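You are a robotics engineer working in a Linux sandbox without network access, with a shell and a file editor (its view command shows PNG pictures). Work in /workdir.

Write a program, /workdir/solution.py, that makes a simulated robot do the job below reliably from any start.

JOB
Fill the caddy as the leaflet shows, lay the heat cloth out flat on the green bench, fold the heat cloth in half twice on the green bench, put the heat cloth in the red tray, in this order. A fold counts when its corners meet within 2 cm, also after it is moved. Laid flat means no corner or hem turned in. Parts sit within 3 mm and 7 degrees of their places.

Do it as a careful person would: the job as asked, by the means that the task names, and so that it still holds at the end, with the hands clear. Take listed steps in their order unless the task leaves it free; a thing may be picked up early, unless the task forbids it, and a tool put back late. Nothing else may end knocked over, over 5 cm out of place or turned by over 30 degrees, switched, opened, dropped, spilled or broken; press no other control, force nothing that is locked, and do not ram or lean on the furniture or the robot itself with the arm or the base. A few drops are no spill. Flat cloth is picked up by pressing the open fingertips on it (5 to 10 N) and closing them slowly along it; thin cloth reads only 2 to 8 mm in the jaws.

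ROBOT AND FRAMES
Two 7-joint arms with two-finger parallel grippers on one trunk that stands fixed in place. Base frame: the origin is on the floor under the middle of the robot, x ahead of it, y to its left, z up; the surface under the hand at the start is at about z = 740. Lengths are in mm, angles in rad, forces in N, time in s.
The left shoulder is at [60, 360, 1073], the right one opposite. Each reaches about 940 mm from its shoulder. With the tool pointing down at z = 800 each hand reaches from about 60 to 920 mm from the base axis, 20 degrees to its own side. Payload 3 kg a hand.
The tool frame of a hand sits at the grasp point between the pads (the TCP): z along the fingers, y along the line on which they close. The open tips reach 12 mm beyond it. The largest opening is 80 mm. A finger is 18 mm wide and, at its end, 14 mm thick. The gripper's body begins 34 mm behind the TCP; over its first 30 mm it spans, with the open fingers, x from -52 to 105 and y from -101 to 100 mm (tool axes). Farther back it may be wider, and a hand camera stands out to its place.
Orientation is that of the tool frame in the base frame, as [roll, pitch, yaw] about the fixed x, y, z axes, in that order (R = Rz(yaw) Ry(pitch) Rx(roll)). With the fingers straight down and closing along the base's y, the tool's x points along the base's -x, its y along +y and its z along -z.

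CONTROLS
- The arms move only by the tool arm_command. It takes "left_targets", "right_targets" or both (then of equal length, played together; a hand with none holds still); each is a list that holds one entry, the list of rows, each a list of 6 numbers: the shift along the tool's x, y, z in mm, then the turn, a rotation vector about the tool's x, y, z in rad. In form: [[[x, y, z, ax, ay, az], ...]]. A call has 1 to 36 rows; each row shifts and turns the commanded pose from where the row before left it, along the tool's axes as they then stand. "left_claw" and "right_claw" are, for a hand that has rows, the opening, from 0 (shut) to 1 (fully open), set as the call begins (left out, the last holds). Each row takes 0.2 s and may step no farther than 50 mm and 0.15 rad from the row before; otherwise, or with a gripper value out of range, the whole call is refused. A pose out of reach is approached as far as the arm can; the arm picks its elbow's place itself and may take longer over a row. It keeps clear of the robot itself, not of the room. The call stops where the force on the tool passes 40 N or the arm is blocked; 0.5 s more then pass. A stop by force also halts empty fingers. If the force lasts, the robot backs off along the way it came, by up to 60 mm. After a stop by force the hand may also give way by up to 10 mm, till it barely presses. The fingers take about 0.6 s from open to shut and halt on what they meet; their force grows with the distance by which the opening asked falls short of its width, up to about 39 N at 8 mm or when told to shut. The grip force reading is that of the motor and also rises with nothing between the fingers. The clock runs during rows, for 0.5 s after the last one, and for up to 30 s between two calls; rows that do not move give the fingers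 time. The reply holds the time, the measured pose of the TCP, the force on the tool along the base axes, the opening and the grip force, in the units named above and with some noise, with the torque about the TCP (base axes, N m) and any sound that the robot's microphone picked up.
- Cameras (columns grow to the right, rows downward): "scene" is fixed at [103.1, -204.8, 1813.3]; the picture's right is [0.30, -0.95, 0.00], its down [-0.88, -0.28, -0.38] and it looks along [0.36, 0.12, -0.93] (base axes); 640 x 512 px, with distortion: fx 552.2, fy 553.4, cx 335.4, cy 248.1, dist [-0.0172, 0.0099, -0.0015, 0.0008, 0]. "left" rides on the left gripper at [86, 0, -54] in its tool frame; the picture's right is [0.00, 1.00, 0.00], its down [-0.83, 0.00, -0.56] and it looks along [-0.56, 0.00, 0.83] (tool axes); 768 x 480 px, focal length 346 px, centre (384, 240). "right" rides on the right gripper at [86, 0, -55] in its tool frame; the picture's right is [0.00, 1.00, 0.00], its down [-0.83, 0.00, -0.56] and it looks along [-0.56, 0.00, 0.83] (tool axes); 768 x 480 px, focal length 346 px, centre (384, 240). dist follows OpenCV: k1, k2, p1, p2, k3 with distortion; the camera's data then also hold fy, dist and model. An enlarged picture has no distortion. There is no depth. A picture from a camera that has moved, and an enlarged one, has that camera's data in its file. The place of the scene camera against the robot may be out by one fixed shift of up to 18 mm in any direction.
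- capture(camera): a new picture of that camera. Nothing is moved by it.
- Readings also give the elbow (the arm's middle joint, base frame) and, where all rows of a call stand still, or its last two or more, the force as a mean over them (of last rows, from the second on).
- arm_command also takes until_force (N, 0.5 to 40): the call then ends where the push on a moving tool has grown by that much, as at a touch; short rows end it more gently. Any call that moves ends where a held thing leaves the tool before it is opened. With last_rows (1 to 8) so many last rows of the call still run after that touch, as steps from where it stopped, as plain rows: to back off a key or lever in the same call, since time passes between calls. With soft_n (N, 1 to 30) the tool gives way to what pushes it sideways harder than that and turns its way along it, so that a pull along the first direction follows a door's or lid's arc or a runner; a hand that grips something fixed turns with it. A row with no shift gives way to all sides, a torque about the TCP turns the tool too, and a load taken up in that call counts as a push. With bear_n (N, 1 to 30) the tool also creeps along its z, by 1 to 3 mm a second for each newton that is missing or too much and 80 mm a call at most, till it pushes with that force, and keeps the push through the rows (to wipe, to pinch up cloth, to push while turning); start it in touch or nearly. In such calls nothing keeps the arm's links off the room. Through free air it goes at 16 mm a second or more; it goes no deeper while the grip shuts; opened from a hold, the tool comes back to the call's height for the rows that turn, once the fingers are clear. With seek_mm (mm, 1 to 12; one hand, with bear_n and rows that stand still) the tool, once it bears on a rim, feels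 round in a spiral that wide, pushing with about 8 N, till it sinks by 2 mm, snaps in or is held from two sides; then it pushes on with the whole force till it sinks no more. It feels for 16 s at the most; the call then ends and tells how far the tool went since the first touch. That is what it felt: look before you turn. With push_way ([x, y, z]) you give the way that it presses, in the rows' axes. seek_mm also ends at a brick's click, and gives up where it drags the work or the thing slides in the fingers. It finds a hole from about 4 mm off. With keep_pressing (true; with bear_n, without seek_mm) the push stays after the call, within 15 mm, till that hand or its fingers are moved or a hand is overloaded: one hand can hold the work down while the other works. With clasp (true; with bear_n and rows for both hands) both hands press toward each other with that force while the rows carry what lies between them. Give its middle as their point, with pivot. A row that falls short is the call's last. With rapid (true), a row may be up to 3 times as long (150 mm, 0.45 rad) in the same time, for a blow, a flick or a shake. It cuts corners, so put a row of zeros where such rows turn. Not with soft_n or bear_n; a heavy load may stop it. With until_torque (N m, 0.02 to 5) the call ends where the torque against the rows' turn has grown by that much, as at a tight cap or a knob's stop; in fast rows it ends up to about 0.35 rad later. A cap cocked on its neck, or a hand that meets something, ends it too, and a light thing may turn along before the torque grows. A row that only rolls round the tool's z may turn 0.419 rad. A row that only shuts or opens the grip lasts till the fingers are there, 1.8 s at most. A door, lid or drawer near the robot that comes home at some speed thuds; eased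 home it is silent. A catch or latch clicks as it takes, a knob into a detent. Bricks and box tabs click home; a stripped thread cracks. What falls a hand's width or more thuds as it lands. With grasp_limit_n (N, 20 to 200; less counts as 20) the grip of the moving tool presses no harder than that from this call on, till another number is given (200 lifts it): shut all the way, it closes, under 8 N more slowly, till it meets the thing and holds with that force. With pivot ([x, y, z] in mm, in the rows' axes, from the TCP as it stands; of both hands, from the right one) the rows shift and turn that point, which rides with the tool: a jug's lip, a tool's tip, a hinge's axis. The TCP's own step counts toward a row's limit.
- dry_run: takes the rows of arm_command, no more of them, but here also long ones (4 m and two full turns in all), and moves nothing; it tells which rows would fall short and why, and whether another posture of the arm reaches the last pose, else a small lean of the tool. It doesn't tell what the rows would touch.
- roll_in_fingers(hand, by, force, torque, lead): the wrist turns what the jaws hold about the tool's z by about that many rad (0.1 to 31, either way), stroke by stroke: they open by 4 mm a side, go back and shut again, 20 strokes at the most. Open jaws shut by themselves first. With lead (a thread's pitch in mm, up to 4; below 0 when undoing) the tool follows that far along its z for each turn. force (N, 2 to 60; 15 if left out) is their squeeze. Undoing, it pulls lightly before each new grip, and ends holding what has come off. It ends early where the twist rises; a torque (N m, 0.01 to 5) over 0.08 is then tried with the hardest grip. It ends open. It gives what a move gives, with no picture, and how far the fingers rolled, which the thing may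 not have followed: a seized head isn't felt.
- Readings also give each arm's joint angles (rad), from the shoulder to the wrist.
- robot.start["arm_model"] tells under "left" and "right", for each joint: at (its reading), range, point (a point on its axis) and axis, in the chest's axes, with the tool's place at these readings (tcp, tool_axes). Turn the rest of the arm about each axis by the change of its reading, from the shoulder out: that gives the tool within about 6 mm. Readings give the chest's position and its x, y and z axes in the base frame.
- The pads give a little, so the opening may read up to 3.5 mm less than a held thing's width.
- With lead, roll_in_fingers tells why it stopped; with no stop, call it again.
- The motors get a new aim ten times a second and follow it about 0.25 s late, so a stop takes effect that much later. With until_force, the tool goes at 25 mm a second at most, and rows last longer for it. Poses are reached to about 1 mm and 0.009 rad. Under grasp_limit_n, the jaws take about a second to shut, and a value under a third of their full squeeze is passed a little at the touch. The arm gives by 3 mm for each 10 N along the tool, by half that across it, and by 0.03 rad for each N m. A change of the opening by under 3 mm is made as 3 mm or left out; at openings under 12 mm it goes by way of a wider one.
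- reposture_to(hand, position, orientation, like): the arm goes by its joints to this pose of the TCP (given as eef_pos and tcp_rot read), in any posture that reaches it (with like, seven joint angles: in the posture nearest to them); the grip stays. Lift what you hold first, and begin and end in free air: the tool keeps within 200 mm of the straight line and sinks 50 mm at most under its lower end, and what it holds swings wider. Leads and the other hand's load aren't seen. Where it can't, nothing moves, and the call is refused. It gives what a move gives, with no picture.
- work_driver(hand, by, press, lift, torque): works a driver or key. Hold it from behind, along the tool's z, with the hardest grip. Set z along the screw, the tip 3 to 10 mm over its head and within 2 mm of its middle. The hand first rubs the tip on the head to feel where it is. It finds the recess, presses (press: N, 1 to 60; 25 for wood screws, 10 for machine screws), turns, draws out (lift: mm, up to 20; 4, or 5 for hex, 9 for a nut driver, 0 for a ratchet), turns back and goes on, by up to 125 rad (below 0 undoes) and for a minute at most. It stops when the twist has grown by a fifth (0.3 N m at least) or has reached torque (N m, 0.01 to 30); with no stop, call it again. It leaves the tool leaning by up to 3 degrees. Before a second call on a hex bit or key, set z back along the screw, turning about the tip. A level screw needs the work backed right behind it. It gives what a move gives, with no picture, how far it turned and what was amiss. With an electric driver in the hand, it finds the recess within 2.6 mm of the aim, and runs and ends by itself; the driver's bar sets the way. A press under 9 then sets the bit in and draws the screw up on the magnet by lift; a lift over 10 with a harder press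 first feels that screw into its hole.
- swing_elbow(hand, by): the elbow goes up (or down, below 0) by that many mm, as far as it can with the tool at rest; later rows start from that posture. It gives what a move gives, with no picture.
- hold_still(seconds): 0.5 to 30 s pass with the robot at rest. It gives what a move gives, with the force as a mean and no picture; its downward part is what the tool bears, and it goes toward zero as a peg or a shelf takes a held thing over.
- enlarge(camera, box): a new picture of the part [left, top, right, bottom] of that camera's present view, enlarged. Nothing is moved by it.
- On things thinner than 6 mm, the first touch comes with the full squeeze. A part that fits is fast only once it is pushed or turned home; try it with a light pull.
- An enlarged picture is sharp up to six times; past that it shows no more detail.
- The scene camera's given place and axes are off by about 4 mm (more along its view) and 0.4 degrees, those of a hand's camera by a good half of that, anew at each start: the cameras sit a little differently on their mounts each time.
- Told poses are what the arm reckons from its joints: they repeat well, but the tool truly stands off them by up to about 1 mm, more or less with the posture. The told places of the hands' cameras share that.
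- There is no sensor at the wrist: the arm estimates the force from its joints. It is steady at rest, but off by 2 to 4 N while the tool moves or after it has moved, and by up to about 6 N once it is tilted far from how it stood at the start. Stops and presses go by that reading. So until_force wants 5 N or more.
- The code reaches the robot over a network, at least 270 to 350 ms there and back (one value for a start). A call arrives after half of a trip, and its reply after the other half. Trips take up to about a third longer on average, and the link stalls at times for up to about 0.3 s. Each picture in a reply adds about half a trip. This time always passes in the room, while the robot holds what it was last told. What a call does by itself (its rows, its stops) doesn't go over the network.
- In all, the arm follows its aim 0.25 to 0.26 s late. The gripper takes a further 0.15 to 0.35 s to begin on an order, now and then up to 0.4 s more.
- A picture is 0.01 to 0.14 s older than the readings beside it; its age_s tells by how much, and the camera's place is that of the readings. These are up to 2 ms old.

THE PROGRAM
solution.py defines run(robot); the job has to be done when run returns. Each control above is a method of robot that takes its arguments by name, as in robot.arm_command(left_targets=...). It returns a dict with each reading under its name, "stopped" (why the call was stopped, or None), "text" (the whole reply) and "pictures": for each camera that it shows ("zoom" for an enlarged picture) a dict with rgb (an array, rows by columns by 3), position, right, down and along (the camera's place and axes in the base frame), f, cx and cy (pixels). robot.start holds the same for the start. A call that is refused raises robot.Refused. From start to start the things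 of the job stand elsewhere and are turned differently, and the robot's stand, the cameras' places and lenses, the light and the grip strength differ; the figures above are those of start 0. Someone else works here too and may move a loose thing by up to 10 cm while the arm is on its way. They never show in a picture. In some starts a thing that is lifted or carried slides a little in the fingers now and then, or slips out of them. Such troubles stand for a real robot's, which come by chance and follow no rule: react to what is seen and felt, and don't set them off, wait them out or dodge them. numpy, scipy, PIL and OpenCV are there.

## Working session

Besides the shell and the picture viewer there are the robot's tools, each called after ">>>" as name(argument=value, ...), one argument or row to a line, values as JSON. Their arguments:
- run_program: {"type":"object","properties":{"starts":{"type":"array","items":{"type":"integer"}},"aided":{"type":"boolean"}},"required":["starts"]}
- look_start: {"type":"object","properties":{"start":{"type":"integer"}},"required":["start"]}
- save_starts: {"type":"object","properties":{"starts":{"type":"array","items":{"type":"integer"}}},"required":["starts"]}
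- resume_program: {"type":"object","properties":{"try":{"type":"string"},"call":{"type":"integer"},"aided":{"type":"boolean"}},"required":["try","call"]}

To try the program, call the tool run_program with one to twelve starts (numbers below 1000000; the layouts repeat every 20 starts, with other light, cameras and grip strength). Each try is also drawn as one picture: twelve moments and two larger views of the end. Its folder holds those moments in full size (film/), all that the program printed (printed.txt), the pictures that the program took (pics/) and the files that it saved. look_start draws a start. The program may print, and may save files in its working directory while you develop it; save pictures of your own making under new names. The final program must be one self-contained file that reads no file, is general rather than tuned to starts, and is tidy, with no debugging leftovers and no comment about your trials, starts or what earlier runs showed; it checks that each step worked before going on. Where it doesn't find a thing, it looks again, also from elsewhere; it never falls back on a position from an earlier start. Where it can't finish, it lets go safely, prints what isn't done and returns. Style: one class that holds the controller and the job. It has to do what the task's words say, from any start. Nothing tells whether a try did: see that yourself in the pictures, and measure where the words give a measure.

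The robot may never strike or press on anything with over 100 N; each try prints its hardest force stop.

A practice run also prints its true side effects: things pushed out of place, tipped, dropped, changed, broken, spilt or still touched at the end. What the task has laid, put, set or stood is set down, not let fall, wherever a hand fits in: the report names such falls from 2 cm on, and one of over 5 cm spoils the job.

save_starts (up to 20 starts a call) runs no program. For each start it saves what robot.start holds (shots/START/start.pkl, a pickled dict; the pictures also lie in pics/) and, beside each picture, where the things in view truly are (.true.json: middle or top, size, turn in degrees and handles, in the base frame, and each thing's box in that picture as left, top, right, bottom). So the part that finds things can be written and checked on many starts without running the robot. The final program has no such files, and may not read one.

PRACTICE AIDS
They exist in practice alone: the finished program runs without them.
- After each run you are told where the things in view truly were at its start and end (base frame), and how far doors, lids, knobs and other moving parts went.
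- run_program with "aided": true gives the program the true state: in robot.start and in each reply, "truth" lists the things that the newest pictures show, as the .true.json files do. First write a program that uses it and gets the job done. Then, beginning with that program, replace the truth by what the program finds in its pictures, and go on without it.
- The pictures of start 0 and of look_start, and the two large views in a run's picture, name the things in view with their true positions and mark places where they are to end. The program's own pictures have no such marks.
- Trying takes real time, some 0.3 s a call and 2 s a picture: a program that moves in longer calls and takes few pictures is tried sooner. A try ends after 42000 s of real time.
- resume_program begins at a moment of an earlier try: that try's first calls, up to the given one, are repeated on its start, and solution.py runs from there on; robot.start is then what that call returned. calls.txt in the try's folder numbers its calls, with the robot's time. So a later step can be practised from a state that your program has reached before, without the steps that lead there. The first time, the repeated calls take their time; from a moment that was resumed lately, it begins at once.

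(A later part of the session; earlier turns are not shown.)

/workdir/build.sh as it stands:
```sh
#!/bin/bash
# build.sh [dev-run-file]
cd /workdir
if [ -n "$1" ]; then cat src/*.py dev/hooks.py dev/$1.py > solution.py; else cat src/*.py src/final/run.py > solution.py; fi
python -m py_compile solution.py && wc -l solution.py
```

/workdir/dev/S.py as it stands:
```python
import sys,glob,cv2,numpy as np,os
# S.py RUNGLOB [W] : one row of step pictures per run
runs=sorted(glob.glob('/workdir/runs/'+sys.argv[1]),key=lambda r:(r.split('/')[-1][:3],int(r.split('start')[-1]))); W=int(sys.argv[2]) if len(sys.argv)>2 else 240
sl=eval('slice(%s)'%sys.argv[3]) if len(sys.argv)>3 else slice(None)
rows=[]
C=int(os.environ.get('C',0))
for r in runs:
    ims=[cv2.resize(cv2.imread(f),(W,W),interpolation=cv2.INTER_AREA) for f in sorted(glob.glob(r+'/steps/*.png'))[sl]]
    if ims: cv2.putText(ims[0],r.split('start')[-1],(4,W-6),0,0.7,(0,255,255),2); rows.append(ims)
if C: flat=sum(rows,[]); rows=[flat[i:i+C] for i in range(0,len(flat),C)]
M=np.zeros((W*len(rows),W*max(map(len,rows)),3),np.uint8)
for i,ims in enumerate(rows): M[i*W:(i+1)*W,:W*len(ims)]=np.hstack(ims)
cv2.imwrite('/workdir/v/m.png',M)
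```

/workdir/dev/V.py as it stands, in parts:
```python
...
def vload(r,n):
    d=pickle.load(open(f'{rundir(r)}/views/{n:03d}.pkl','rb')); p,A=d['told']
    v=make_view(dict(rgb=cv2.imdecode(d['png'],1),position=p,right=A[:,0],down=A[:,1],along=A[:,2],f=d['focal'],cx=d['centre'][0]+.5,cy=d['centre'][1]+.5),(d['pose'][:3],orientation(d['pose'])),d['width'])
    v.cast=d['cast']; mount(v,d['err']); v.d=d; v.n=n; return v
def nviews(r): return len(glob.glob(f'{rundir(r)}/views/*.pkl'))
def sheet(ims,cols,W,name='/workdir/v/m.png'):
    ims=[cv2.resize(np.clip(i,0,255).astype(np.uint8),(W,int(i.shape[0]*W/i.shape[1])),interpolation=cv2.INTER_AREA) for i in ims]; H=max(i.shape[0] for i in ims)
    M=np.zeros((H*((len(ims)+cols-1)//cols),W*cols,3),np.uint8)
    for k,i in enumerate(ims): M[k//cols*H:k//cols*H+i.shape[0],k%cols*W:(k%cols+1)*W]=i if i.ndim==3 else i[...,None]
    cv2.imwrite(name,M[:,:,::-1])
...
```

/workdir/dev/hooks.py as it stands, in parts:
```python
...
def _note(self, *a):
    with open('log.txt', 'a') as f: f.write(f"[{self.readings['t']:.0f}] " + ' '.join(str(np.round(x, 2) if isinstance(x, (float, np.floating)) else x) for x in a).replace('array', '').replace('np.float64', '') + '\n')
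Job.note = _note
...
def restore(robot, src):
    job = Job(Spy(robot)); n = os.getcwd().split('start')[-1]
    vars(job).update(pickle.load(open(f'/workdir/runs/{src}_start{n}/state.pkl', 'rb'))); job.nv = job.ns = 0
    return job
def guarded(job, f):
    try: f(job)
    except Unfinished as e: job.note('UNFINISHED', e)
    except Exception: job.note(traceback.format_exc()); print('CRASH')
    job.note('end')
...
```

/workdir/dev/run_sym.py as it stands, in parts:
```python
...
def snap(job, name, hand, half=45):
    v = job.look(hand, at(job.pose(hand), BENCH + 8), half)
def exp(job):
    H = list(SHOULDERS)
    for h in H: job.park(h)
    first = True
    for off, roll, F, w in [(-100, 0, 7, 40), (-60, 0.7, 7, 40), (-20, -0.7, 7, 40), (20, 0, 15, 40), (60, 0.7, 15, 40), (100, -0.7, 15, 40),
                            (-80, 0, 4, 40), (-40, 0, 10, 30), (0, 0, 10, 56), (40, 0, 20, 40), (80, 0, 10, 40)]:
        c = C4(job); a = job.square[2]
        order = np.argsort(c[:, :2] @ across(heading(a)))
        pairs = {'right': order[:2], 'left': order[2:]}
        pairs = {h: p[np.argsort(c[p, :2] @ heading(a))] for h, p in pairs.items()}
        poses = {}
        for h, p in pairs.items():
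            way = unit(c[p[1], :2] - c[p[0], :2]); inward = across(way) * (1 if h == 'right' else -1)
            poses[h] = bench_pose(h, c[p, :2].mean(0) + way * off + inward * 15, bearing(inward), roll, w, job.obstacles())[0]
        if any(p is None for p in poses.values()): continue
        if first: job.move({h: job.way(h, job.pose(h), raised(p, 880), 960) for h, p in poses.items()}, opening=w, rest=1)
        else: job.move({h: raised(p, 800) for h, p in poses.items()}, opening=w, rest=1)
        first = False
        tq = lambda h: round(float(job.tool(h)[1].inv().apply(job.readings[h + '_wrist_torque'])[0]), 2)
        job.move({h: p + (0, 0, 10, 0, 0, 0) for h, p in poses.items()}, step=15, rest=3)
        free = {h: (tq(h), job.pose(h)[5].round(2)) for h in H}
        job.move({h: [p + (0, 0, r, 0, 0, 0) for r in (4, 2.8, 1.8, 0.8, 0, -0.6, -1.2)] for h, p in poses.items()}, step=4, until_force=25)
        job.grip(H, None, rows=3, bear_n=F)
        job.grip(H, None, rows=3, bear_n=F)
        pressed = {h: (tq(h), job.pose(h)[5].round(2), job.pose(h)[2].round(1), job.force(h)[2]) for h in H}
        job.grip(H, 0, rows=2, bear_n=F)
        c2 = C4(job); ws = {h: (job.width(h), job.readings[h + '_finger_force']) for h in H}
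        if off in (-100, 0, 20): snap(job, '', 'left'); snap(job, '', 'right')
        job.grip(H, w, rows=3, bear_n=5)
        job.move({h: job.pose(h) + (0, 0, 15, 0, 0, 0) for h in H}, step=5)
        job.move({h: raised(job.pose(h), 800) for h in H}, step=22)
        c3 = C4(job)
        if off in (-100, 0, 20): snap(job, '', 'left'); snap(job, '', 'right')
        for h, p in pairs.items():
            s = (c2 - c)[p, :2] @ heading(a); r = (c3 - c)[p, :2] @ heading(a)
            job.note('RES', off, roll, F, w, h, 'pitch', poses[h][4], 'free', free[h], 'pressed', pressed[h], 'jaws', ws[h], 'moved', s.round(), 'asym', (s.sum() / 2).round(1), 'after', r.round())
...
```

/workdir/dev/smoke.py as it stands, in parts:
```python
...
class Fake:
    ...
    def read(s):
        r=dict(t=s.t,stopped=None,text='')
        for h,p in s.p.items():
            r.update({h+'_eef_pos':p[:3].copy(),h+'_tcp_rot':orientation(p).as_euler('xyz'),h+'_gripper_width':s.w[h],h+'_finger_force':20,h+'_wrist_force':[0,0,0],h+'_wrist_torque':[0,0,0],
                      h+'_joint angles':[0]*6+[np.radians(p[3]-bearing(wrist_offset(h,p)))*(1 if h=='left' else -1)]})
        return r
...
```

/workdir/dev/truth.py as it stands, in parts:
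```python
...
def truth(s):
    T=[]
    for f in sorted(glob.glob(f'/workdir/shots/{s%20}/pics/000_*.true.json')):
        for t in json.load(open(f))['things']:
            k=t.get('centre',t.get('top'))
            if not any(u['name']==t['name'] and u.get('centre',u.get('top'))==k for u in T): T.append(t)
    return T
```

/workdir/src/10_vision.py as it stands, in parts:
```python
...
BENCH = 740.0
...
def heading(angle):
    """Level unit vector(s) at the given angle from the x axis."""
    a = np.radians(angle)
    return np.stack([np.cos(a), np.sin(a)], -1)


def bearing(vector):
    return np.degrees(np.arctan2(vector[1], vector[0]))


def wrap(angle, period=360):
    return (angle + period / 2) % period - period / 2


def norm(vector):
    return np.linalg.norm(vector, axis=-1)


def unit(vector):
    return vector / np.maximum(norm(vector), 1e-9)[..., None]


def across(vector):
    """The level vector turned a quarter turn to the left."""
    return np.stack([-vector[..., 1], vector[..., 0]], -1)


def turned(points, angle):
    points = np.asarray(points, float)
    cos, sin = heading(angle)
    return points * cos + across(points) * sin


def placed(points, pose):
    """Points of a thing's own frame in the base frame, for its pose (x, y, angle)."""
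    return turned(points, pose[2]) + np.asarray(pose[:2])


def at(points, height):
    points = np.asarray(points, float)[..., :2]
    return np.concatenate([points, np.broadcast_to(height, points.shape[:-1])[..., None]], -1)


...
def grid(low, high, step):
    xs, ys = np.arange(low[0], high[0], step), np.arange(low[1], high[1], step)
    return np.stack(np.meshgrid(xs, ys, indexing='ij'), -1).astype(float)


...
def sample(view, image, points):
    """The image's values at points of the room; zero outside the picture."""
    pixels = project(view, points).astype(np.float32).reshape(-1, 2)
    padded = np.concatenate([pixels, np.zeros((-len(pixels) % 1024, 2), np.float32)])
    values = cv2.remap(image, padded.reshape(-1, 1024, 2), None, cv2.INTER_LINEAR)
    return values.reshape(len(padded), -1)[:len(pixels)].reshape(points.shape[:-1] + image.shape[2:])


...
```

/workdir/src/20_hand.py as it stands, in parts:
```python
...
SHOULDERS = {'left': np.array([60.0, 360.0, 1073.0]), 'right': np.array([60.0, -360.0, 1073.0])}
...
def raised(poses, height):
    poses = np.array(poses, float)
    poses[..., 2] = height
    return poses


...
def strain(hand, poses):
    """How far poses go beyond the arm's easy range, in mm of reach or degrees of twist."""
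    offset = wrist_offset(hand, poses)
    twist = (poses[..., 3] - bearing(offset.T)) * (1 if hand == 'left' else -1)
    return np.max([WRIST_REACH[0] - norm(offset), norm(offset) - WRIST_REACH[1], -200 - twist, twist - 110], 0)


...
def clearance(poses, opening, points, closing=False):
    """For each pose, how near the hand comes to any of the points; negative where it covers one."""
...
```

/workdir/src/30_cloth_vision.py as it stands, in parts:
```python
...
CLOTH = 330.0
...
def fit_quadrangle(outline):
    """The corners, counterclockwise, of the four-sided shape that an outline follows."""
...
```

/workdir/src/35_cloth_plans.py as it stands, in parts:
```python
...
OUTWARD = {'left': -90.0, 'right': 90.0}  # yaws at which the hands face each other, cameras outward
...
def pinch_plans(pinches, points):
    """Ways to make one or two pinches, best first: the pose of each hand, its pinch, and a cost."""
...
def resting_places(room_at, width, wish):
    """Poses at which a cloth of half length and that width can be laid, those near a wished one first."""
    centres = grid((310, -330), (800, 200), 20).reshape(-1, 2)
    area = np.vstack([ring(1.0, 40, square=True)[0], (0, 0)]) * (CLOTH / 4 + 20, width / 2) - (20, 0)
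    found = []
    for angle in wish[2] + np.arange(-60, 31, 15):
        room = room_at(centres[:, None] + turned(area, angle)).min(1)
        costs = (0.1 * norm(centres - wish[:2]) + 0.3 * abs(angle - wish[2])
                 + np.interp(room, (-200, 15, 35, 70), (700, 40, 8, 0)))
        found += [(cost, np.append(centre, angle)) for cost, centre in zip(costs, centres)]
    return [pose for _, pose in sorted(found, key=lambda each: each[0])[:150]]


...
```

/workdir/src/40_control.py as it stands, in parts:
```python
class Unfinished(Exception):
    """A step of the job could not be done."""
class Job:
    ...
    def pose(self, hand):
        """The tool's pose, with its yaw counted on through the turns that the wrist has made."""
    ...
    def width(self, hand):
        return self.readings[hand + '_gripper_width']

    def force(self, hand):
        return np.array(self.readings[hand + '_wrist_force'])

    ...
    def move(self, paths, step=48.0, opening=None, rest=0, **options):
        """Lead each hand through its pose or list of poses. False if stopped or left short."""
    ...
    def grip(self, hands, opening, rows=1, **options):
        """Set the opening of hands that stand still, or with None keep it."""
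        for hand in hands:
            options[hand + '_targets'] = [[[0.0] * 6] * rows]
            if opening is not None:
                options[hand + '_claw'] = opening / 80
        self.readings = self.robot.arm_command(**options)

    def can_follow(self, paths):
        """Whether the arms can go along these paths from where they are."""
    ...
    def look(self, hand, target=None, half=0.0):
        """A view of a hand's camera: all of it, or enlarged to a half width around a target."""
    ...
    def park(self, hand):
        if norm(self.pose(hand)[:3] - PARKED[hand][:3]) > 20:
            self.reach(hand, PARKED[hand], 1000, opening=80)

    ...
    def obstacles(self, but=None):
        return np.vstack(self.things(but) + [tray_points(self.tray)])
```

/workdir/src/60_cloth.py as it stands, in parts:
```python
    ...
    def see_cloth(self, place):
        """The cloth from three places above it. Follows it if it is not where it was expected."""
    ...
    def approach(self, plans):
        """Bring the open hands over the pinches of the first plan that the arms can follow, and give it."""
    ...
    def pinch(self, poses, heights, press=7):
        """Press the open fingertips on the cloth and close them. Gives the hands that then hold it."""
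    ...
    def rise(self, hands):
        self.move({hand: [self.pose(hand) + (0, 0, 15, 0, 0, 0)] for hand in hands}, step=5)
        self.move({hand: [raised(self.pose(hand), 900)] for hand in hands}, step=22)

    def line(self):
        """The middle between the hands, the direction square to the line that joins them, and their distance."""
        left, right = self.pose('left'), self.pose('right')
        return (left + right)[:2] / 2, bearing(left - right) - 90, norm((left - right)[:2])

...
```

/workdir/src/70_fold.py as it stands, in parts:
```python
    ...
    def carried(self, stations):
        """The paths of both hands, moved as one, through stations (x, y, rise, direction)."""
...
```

View /workdir/v/m.png

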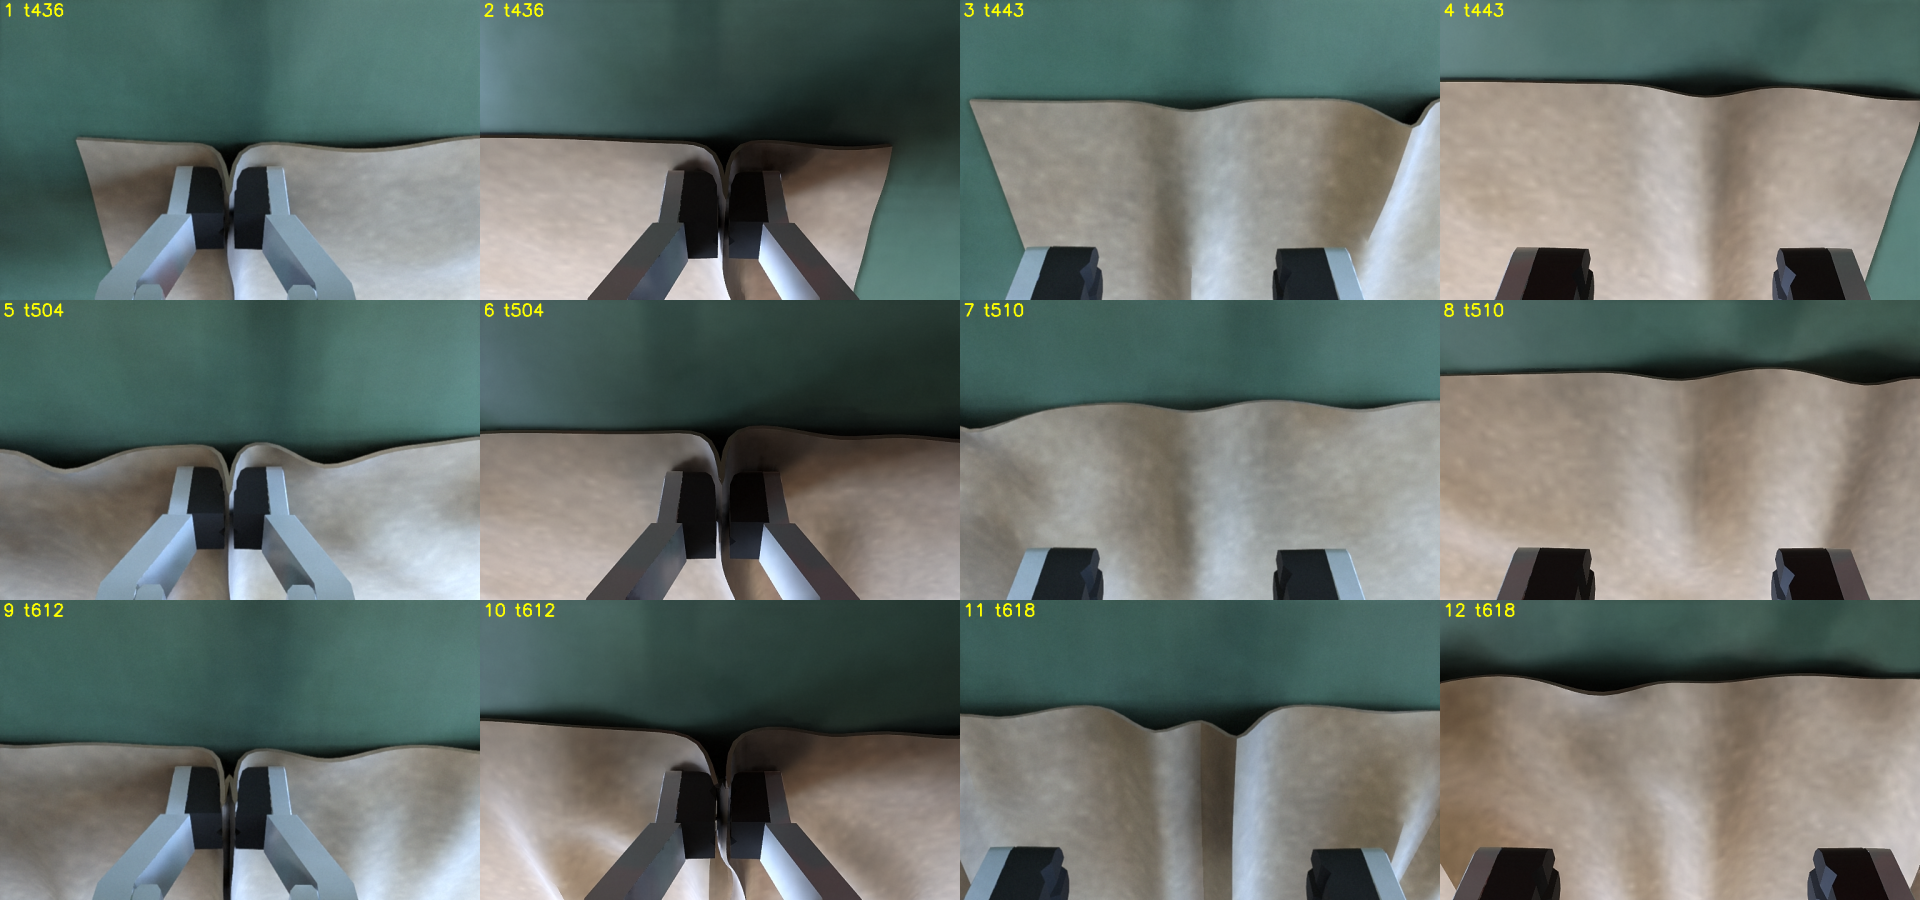

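```bash
cd /workdir
cat > dev/run_rev.py <<'EOF'
def C4(job):
    t = [t for t in job.robot.capture(camera='scene')['truth'] if 'own_corners' in t]
    return np.array(t[0]['own_corners'])
def hem_plans(cloth, layers, points, over, w):
    corners = fit_quadrangle(cloth.outline)
    plans = []
    for i in range(4):
        ends = corners[[i, i - 3]]
        if layers == 1 or norm(ends[1] - ends[0]) < 0.75 * CLOTH:
            inward = across(unit(ends[1] - ends[0]))
            for plan in pinch_plans([Record(place=end + unit(other - end) * 17 + inward * (w / 2 + over), along=bearing(other - end), corner=end,
                                         opening=w, roll=side * (0 if over > 0 else 2.0 * layers), kind=f'F{layers}')
                                  for end, other, side in ((*ends, 1), (*ends[::-1], -1))], points):
                plan.inward = inward; plans.append(plan)
    return sorted(plans, key=lambda plan: plan.cost)
def snaps(job, half=45):
    for hand in SHOULDERS: job.look(hand, job.pose(hand)[:3] - (0, 0, 5), half)
def rfold(job, cloth, layers, over, w, wish):
    H = list(SHOULDERS)
    plan = job.approach(hem_plans(cloth, layers, job.obstacles(), over, w))
    job.show(cloth, plan, f'FOLD {layers}')
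    c0 = C4(job)
    held = {h: np.argsort(norm(c0[:, :2] - plan.pinches[h].corner))[:layers] for h in H}
    free = {h: np.argsort(norm(c0[:, :2] - plan.pinches[h].corner - plan.inward * 330))[:layers] for h in H}
    job.pinch(plan.poses, dict.fromkeys(H, 4 * layers), 9)
    job.grip(H, 0, rows=2)
    snaps(job)
    middle, angle, span = job.line()
    way = np.sign(plan.inward @ heading(angle))
    offset = turned(np.mean([p.corner for p in plan.pinches.values()], 0) - middle, -angle)
    job.note('way', way, angle, offset, [job.width(h) for h in H], job.truth())
    for place in resting_places(job.free_room, CLOTH / layers, np.array(wish)):
        spot = lambda run: placed((way * (run - 82), 0), place)
        stations = [(*(middle + plan.inward * 40), 100, angle), (*spot(-20), 335, place[2]), (*spot(-20), 318, place[2]), (*spot(190), 145, place[2]), (*spot(15), 8, place[2])]
        paths = job.carried(stations)
        if all(strain(hand, path).max() < 0 and clearance(path[2:], 40, job.obstacles()).min() > 8 for hand, path in paths.items()) and job.can_follow(paths): break
    else: raise Unfinished('no place')
    job.note('to', place)
    z0 = job.pose('left')[2]
    for part, step, rest in ((slice(0, 1), 22, 0), (slice(1, 3), 30, 6), (slice(3, 4), 45, 2)):
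        job.move({hand: path[part] for hand, path in paths.items()}, step=step, rest=rest)
        job.note('folding', [job.width(h) for h in H], job.truth())
    for h in H: job.look(h)
    snaps(job)
    c = C4(job); t = {h: c[free[h], :2].mean(0) for h in H}
    goal_angle = bearing(t['left'] - t['right']) - 90
    goal_angle = place[2] + wrap(goal_angle - place[2])
    goal = (t['left'] + t['right']) / 2 - turned(offset + (way * 6, 0), goal_angle)
    job.note('goal', goal - spot(15), goal_angle - place[2])
    now = job.line()[0]; dz = z0 - job.pose('left')[2]
    job.move(job.carried([(*(0.45 * now + 0.55 * goal), dz + 115, goal_angle), (*(0.1 * now + 0.9 * goal), dz + 45, goal_angle), (*goal, dz + 14, goal_angle)]), step=30, rest=1)
    job.note('over', job.truth())
    job.move({h: raised(job.pose(h), z0 + 2 + 2 * layers) for h in H}, step=4, rest=1)
    job.note('down', job.truth(), [job.force(h) for h in H]); snaps(job)
    job.grip(H, w, rows=3); job.note('open', job.truth()); snaps(job)
    job.rise(H)
    c = C4(job)
    for h in H: job.note('ERR', layers, h, [np.r_[turned((c[a] - c[free[h]].mean(0))[:2], -goal_angle) * (way, 1), c[a][2] - 741] for a in held[h]])
    job.note('FOLDED', job.truth())
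    middle, angle, span = job.line()
    job.move({h: job.pose(h) + np.r_[unit(job.pose(h)[:2] - middle) * 60, 0, (OUTWARD[h] - job.pose(h)[3]) * 0.4, 0, 0] for h in H})
    for h in H: job.park(h)
    return place
def exp(job):
    cloth = job.see_cloth(job.square[:2])
    place = rfold(job, cloth, 1, 6, 36, (500, -80, 45))
    cloth = job.see_cloth(place[:2])
    place = rfold(job, cloth, 2, -2, 44, (480, -80, -15))
    cloth = job.see_cloth(place[:2]); job.show(cloth, None, 'END')
def run(robot):
    guarded(restore(robot, '043'), exp)
EOF
sed -i 's/for angle in wish\[2\] + np.arange(-60, 31, 15):/for angle in wish[2] + np.arange(-30, 31, 15):/' src/35_cloth_plans.py
./build.sh run_rev
```

```text
1980 solution.py
```

>>> resume_program(
  try="043_start116",
  call=186,
  aided=true,
)

```text
start 116: the program ran to its end; ended at 583 s after 104 calls; force stops 1, the hardest at 54 N; side effects: kit tray was pushed out of place; picture: runs/046_start116/film.png
truly, at the start (base frame, mm): wooden caddy middle [519.0, 327.0, 757.0], turned -82.0 degrees; green stringer tube middle [617.0, 415.0, 797.0], turned -101.0 degrees; red stringer tube middle [622.0, 293.0, 797.0], turned -71.0 degrees; blue stringer tube middle [617.0, 201.0, 797.0], turned -62.0 degrees; black stringer tube middle [615.0, 124.0, 797.0], turned -69.0 degrees; short candle middle [412.0, 466.0, 779.0], turned -113.0 degrees; short candle middle [356.0, 261.0, 779.0], turned -127.0 degrees; candle block middle [559.0, 172.0, 765.0], turned -37.0 degrees; glue bottle middle [445.0, 543.0, 784.0], turned 109.0 degrees; heat cloth middle [537.0, -24.0, 759.0], its own corners [[526.0, 71.0, 747.0], [455.0, -52.0, 741.0], [499.0, -168.0, 741.0], [672.0, 14.0, 741.0]],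 30% lying open; green bench top [670.0, -7.0, 740.0], turned 90.0 degrees; kit tray top [540.0, -385.0, 744.0], turned -90.0 degrees; leaflet middle [829.0, 302.0, 873.0], turned -99.0 degrees; red tray middle [540.0, -385.0, 755.0], turned -90.0 degrees
truly, at the end (base frame, mm): wooden caddy middle [519.0, 328.0, 757.0], turned -83.0 degrees; green stringer tube middle [556.0, 269.0, 805.0], turned -104.0 degrees; red stringer tube middle [539.0, 394.0, 805.0], turned -71.0 degrees; blue stringer tube middle [550.0, 311.0, 805.0], turned -63.0 degrees; black stringer tube middle [545.0, 352.0, 805.0], turned -62.0 degrees; short candle middle [490.0, 343.0, 787.0], turned -150.0 degrees; short candle middle [484.0, 384.0, 787.0], turned -128.0 degrees; candle block middle [493.0, 306.0, 773.0], turned -82.0 degrees; glue bottle middle [500.0, 264.0, 792.0], turned 107.0 degrees; heat cloth middle [547.0, -60.0, 749.0], its own corners [[502.0, -164.0, 742.0], [425.0, -117.0, 747.0], [404.0, -9.0, 741.0], [562.0, -16.0, 760.0]], 36% lying open; green bench top [670.0, -7.0, 740.0], turned 90.0 degrees; kit tray top [541.0, -470.0, 744.0], turned -90.0 degrees; red tray middle [541.0, -470.0, 755.0], turned -90.0 degrees
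```

```bash
cd /workdir; cut -c1-290 runs/046_start116/log.txt | sed 's/np.float64//g'; python dev/S.py '046*' 500
```

```text
[419] cloth (([ 548.82, -109.14]), (1.0089388200183655))
[431] STEP 1 [[370.0, 50.0, 741.0], [400.0, -282.0, 741.0], [727.0, -261.0, 747.0], [702.0, 63.0, 741.0]] {'left': (([395.,  33., 752., -85.,   0.,   0.]), 36), 'right': (([ 422., -267.,  752.,   95.,    0.,    0.]), 36)}
[437] touched [('left', (754.2), ([0.7, 2.2, 0.7])), ('right', (753.8), ([-0.7,  0. ,  5.2]))]
[438] pressed [('left', (754.0), ([0.9, 2.6, 5.3]), ([ 0.18, -0.12,  0.02])), ('right', (753.5), ([-3. , -0.1,  8.8]), ([ 0.01,  0.12, -0.01]))]
[442] grip ('stopped in row 1 (right hand): the force on the tool passed its limit at 54 N (the readings are from after the stop); the commanded pose is now the measured one', [('left', ([395.6,  31.6, 754.5]), ([2. , 1.1, 0.4]), 2.3), ('right', ([ 423.4, -265.3,  754.5]), ([ 0.2, -0.4,  0
[442] STOP stopped in row 1 (right hand): the force on the tool passed its limit at 54 N (the readings are from after the stop); the commanded pose is now the measured one
[443] pinch [('left', (754.2), 2.3, 19.6), ('right', (754.0), 3.1, 4.1)]
[444] way 1.0 5.35 [-25.42   0.4 ] [2.3, 3.1] ([[394, 47, 741], [408, -274, 741], [708, -272, 741], [689, 62, 741]], [295, 300, 321, 335, 438, 448], 0.92)
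[444] to [590. -90.  45.]
[448] folding [2.3, 2.9] ([[434, 51, 841], [457, -269, 826], [707, -271, 741], [689, 62, 741]], [264, 274, 321, 333, 413, 434], 0.78)
[453] folding [2.3, 2.9] ([[401, -47, 1059], [618, -281, 1048], [639, -289, 775], [401, -64, 773]], [274, 287, 319, 328, 412, 443], 0.12)
[456] folding [2.3, 2.9] ([[550, 103, 886], [769, -130, 872], [657, -271, 741], [418, -45, 748]], [223, 242, 320, 329, 382, 415], 0.61)
[456] goal [ 8.51 -6.78] 1.6
[463] over ([[431, -32, 755], [661, -254, 742], [657, -272, 741], [419, -44, 748]], [18, 18, 320, 320, 330, 330], 0.47)
[465] down ([[431, -32, 745], [657, -246, 742], [658, -270, 741], [415, -47, 741]], [22, 24, 311, 313, 329, 330], 0.45) [([ 2.6, -2. , -0.6]), ([-0.6,  2.2,  1.2])]
[469] open ([[421, -45, 744], [654, -252, 743], [658, -271, 741], [416, -47, 743]], [5, 20, 312, 314, 327, 330], 0.49)
[475] ERR 1 left [([-6.5 , -4.77,  0.  ])]
[475] ERR 1 right [([10.37, 16.69,  2.  ])]
[475] FOLDED ([[415, -55, 741], [653, -253, 743], [658, -272, 741], [416, -47, 743]], [8, 20, 310, 314, 326, 330], 0.51)
[496] cloth (([ 586.45, -110.42]), (0.5153093434343434))
[509] STEP 2 [[415.0, -55.0, 741.0], [653.0, -253.0, 743.0], [658.0, -272.0, 741.0], [416.0, -47.0, 743.0]] {'left': (([ 521.,   40.,  754., -131.,    0.,    4.]), 44), 'right': (([432., -63., 754.,  49.,   0.,  -4.]), 44)}
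[515] touched [('left', (754.6), ([-0.2, -0.1,  4.6])), ('right', (755.3), ([-0.7, -2. ,  4.9]))]
[517] pressed [('left', (754.5), ([-0.5,  0.6,  7.6]), ([ 0.23,  0.04, -0.07])), ('right', (755.0), ([-0.4, -1.9, 10.4]), ([-0.34,  0.01, -0.21]))]
[523] pinch [('left', (753.6), 7.6, 4.7), ('right', (754.3), 1.9, 21.4)]
[524] way 1.0 -40.66 [-19.85  -0.33] [7.6, 1.9] ([[420, -79, 754], [654, -245, 743], [660, -261, 741], [429, -56, 740]], [17, 28, 287, 294, 301, 309], 0.5)
[524] to [530. -90. -15.]
[528] folding [7.1, 1.9] ([[450, -105, 851], [652, -244, 743], [658, -260, 741], [521, -2, 746]], [17, 163, 268, 275, 282, 292], 0.43)
[533] folding [6.7, 1.9] ([[407, -150, 1072], [416, -102, 751], [433, -19, 741], [426, 16, 973]], [85, 194, 235, 252, 325, 357], 0.09)
[536] folding [6.7, 1.9] ([[612, -204, 899], [424, -112, 747], [425, -26, 741], [597, -44, 806]], [86, 185, 186, 195, 259, 303], 0.38)
[536] goal [-40.45 -10.19] -75.0
[543] move (['stopped in row 8 (left hand): the arm was blocked (arm near the other arm); the commanded pose is now the measured one'], [('left', ([ 614.,  -79.,  881., -149.,   -0.,    4.]), ([ 493.,  -83.,  768., -180.,    0.,    4.])), ('right', ([ 519., -132.,  881.,   31.,   -0.,   -4
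[543] over ([[501, -144, 881], [423, -111, 747], [424, -25, 741], [526, -52, 797]], [86, 119, 127, 129, 159, 199], 0.32)
[551] down ([[501, -144, 760], [424, -113, 747], [409, -10, 741], [581, -27, 770]], [84, 104, 142, 164, 175, 180], 0.35) [([-0.1,  0.4,  6.7]), ([ 0.3, -0.1,  1.2])]
[556] open ([[505, -166, 742], [425, -116, 748], [404, -9, 741], [565, -16, 763]], [95, 109, 163, 163, 173, 187], 0.35)
[561] ERR 2 left [([-47. , 147.5,  19. ]), ([101. ,  87.5,   1. ])]
[561] ERR 2 right [([101. ,  87.5,   1. ]), ([-47. , 147.5,  19. ])]
[561] FOLDED ([[502, -164, 742], [425, -117, 747], [404, -9, 741], [562, -16, 760]], [90, 110, 159, 161, 171, 183], 0.36)
[582] cloth (([524.02, -57.  ]), (0.3626320018365473))
[582] STEP 3 [[502.0, -164.0, 742.0], [425.0, -117.0, 747.0], [404.0, -9.0, 741.0], [562.0, -16.0, 760.0]] None
[582] end
```

```bash
cd /workdir && python dev/S.py '046*' 600 && cp v/m.png v/s.png && C=5 W=380 python dev/V.py 046_start116 3:28; ls v
```

```text
a.png
g.png
lay.png
m.png
m0.png
m1.png
m2.png
m3.png
m4.png
s.png
```

View /workdir/v/m.png

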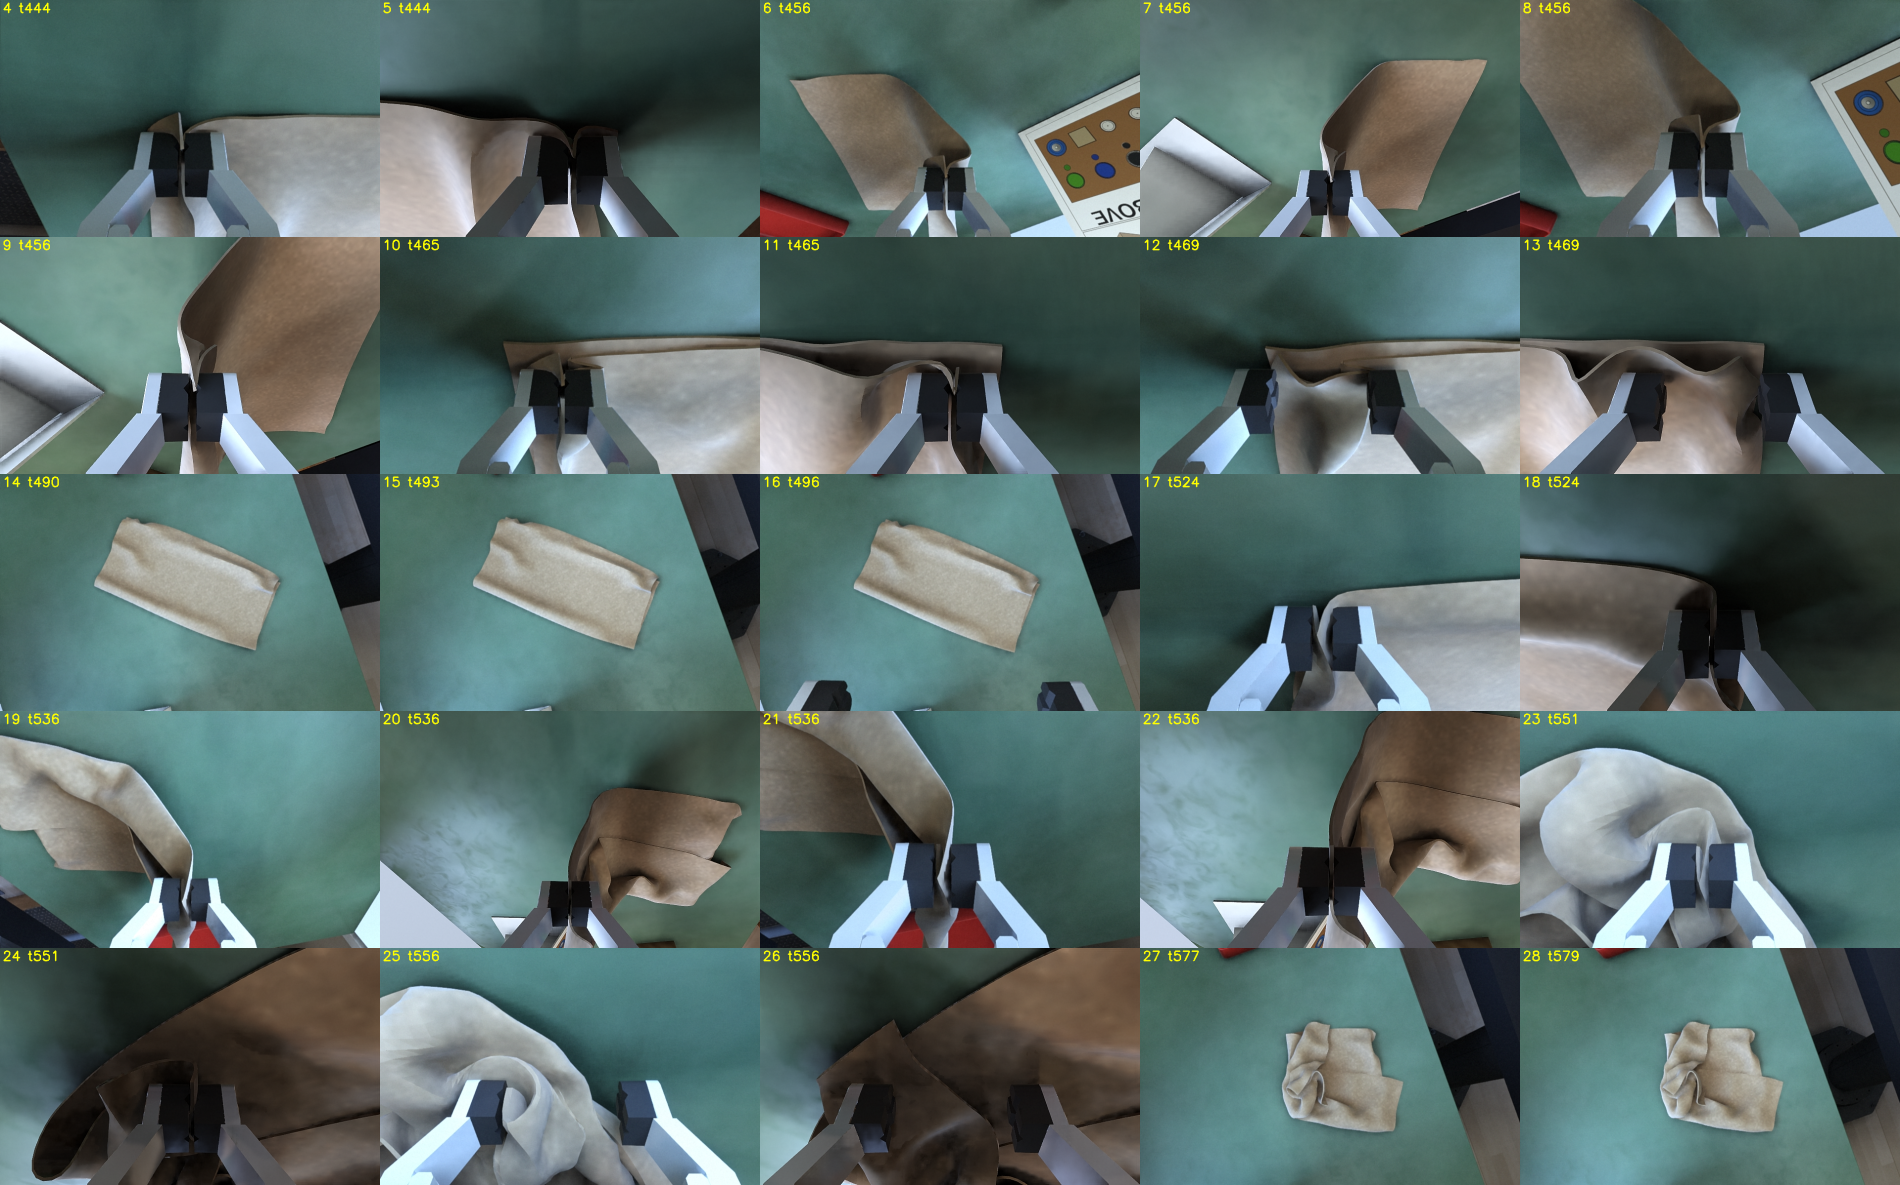

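```bash
cd /workdir
python - <<'EOF'
s=open('/workdir/dev/run_sym.py').read()
a=s.index("    for off, roll, F, w in ["); b=s.index("        c = C4(job); a")
s=s[:a]+"    for off, roll, F, w in [(0, 0, 7, 40), (-130, 0, 7, 40), (130, 0, 10, 40), (-65, 0, 10, 40), (65, 0, 13, 40), (-32, 0, 7, 32), (32, 0, 10, 32), (-98, 0.4, 7, 40), (98, -0.4, 10, 40)]:\n"+s[b:]
s=s.replace("        job.grip(H, None, rows=3, bear_n=F)\n        job.grip(H, None, rows=3, bear_n=F)\n","        job.grip(H, None, rows=3, bear_n=F)\n        for h in H: job.look(h)\n")
s=s.replace("        if off in (-100, 0, 20): snap(job, '', 'left'); snap(job, '', 'right')\n        job.grip(H, w","        for h in H: job.look(h)\n        job.grip(H, w")
s=s.replace("        if off in (-100, 0, 20): snap(job, '', 'left'); snap(job, '', 'right')\n","")
s=s.replace("job.look(h)","job.look(h, at(job.pose(h), BENCH), 52)")
open('/workdir/dev/run_sym.py','w').write(s)
EOF
./build.sh run_sym
```

```text
1950 solution.py
```

>>> resume_program(
  try="043_start116",
  call=186,
  aided=true,
)

```text
start 116: the program ran to its end; ended at 622 s after 139 calls; force stops 1, the hardest at 57 N; side effects: kit tray was pushed out of place; picture: runs/047_start116/film.png
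truly, at the start (base frame, mm): wooden caddy middle [519.0, 327.0, 757.0], turned -82.0 degrees; green stringer tube middle [617.0, 415.0, 797.0], turned -101.0 degrees; red stringer tube middle [622.0, 293.0, 797.0], turned -71.0 degrees; blue stringer tube middle [617.0, 201.0, 797.0], turned -62.0 degrees; black stringer tube middle [615.0, 124.0, 797.0], turned -69.0 degrees; short candle middle [412.0, 466.0, 779.0], turned -113.0 degrees; short candle middle [356.0, 261.0, 779.0], turned -127.0 degrees; candle block middle [559.0, 172.0, 765.0], turned -37.0 degrees; glue bottle middle [445.0, 543.0, 784.0], turned 109.0 degrees; heat cloth middle [537.0, -24.0, 759.0], its own corners [[526.0, 71.0, 747.0], [455.0, -52.0, 741.0], [499.0, -168.0, 741.0], [672.0, 14.0, 741.0]], 30% lying open; green bench top [670.0, -7.0, 740.0], turned 90.0 degrees; kit tray top [540.0, -385.0, 744.0], turned -90.0 degrees; leaflet middle [829.0, 302.0, 873.0], turned -99.0 degrees; red tray middle [540.0, -385.0, 755.0], turned -90.0 degrees
truly, at the end (base frame, mm): wooden caddy middle [519.0, 328.0, 757.0], turned -83.0 degrees; green stringer tube middle [556.0, 269.0, 805.0], turned -104.0 degrees; red stringer tube middle [539.0, 394.0, 805.0], turned -71.0 degrees; blue stringer tube middle [550.0, 311.0, 805.0], turned -63.0 degrees; black stringer tube middle [545.0, 352.0, 805.0], turned -62.0 degrees; short candle middle [490.0, 343.0, 787.0], turned -150.0 degrees; short candle middle [484.0, 384.0, 787.0], turned -128.0 degrees; candle block middle [493.0, 306.0, 773.0], turned -82.0 degrees; glue bottle middle [500.0, 264.0, 792.0], turned 107.0 degrees; heat cloth middle [549.0, -111.0, 742.0], its own corners [[386.0, 51.0, 741.0], [400.0, -279.0, 741.0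], [703.0, -274.0, 741.0], [697.0, 58.0, 743.0]], 93% lying open; green bench top [670.0, -7.0, 740.0], turned 90.0 degrees; kit tray top [541.0, -470.0, 744.0], turned -90.0 degrees; red tray middle [541.0, -470.0, 755.0], turned -90.0 degrees; leaflet middle [829.0, 302.0, 873.0], turned -99.0 degrees
```

```bash
cd /workdir; cut -c1-250 runs/047_start116/log.txt | sed 's/np.float64//g; s/pitch 0.0//'; cat > dev/tslip.py <<'EOF'
exec(open('/workdir/dev/V.py').read().split("if __name__")[0])
r=sys.argv[1]; ims=[]
def flat(v,pose):
    cells=grid((-45,-85),(30,85),0.25)
    P=at(placed(cells,(pose[0],pose[1],pose[3])),741.5)
    g=np.log(v.rgb.mean(-1)+10)
    return sample(v,v.rgb,P), sample(v,g,P), sample(v,v.free,P)
for k in range(0,min(nviews(r),16),4):
    for j in (1,2):
        a,b=vload(r,k+j),vload(r,k+j+2)
        for v in (a,b):
            rgb,g,free=flat(v,a.d['pose'])
            hp=cv2.GaussianBlur(g,(0,0),2)-cv2.GaussianBlur(g,(0,0),10)
            ims+= [rgb, np.dstack([128+hp*free*4000]*3)]
sheet(ims,4,480)
EOF
python dev/tslip.py 047_start116
```

```text
[443] RES 0 0 7 40 right  free (-0.12, (-0.09)) pressed (-0.11, (-0.09), (753.9), (7.5)) jaws (2.9, 5.8) moved [ 19. -14.] asym 2.3 after [ 1. -3.]
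[443] RES 0 0 7 40 left  free (0.09, (-0.09)) pressed (0.08, (0.03), (754.1), (6.6)) jaws (2.9, 5.6) moved [ 21. -18.] asym 1.8 after [5. 0.]
[450] move (['stopped in row 8 (right hand): the force on the tool passed its limit at 57 N (the readings are from after the stop); the commanded pose is now the measured one'], [('right', ([ 432., -260.,  755.,   92.,   -0.,    0.]), ([ 432., -261.,
[466] RES -130 0 7 40 right  free (-0.03, (0.09)) pressed (-0.11, (0.02), (754.3), (2.5)) jaws (2.9, 4.1) moved [17. -6.] asym 5.5 after [-2. -6.]
[466] RES -130 0 7 40 left  free (0.01, (-0.21)) pressed (0.2, (0.09), (753.8), (11.3)) jaws (3.1, 3.6) moved [ 19. -10.] asym 4.3 after [ -1. -10.]
[489] RES 130 0 10 40 right  free (-0.18, (0.09)) pressed (-0.07, (-0.09), (753.7), (10.0)) jaws (3.1, 6.0) moved [  5. -15.] asym -5.2 after [5. 3.]
[489] RES 130 0 10 40 left pitch 8.0 free (0.11, (0.09)) pressed (0.06, (-0.03), (754.7), (10.1)) jaws (3.1, 6.9) moved [  1. -13.] asym -6.1 after [1. 3.]
[510] RES -65 0 10 40 right  free (-0.03, (-0.09)) pressed (-0.14, (0.02), (753.9), (7.5)) jaws (2.1, 23.7) moved [19. -8.] asym 5.2 after [-1. -8.]
[510] RES -65 0 10 40 left  free (0.2, (-0.21)) pressed (-0.01, (0.09), (754.0), (10.1)) jaws (1.9, 22.6) moved [21. -3.] asym 9.0 after [ 2. -3.]
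[533] RES 65 0 13 40 right  free (-0.27, (-0.03)) pressed (-0.07, (-0.09), (753.6), (12.4)) jaws (5.2, 3.7) moved [  0. -18.] asym -9.0 after [ 0. -7.]
[533] RES 65 0 13 40 left  free (0.05, (-0.09)) pressed (0.21, (0.21), (753.7), (12.2)) jaws (2.3, 22.9) moved [  6. -45.] asym -19.9 after [  6. -11.]
[556] RES -32 0 7 32 right  free (0.09, (-0.02)) pressed (-0.18, (-0.09), (753.7), (7.6)) jaws (4.2, 3.1) moved [9. 1.] asym 4.9 after [-3. -0.]
[556] RES -32 0 7 32 left  free (0.07, (-0.09)) pressed (0.12, (-0.03), (754.1), (6.3)) jaws (2.1, 22.7) moved [16.  0.] asym 8.1 after [4. 0.]
[578] RES 32 0 10 32 right  free (-0.16, (-0.21)) pressed (-0.19, (-0.09), (753.6), (10.1)) jaws (3.6, 2.9) moved [ 7. -7.] asym -0.3 after [-0.  3.]
[578] RES 32 0 10 32 left  free (-0.01, (-0.03)) pressed (0.13, (-0.03), (753.9), (10.3)) jaws (4.0, 3.7) moved [-0.  2.] asym 1.1 after [-6. 12.]
[598] RES -98 0.4 7 40 right  free (-0.26, (0.38)) pressed (-0.08, (0.21), (753.9), (6.6)) jaws (2.1, 23.0) moved [13. -0.] asym 6.3 after [-3. -0.]
[598] RES -98 0.4 7 40 left  free (0.03, (0.38)) pressed (0.1, (0.21), (754.4), (4.2)) jaws (0.0, 17.7) moved [19.  0.] asym 9.6 after [-5.  0.]
[621] RES 98 -0.4 10 40 right  free (-0.15, (-0.21)) pressed (-0.4, (-0.32), (754.0), (9.4)) jaws (5.0, 4.8) moved [  3. -27.] asym -11.8 after [ 3. -6.]
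[621] RES 98 -0.4 10 40 left  free (0.06, (-0.21)) pressed (-0.12, (-0.02), (753.9), (9.9)) jaws (3.6, 4.7) moved [ 11. -14.] asym -1.5 after [11.  4.]
[621] end
```

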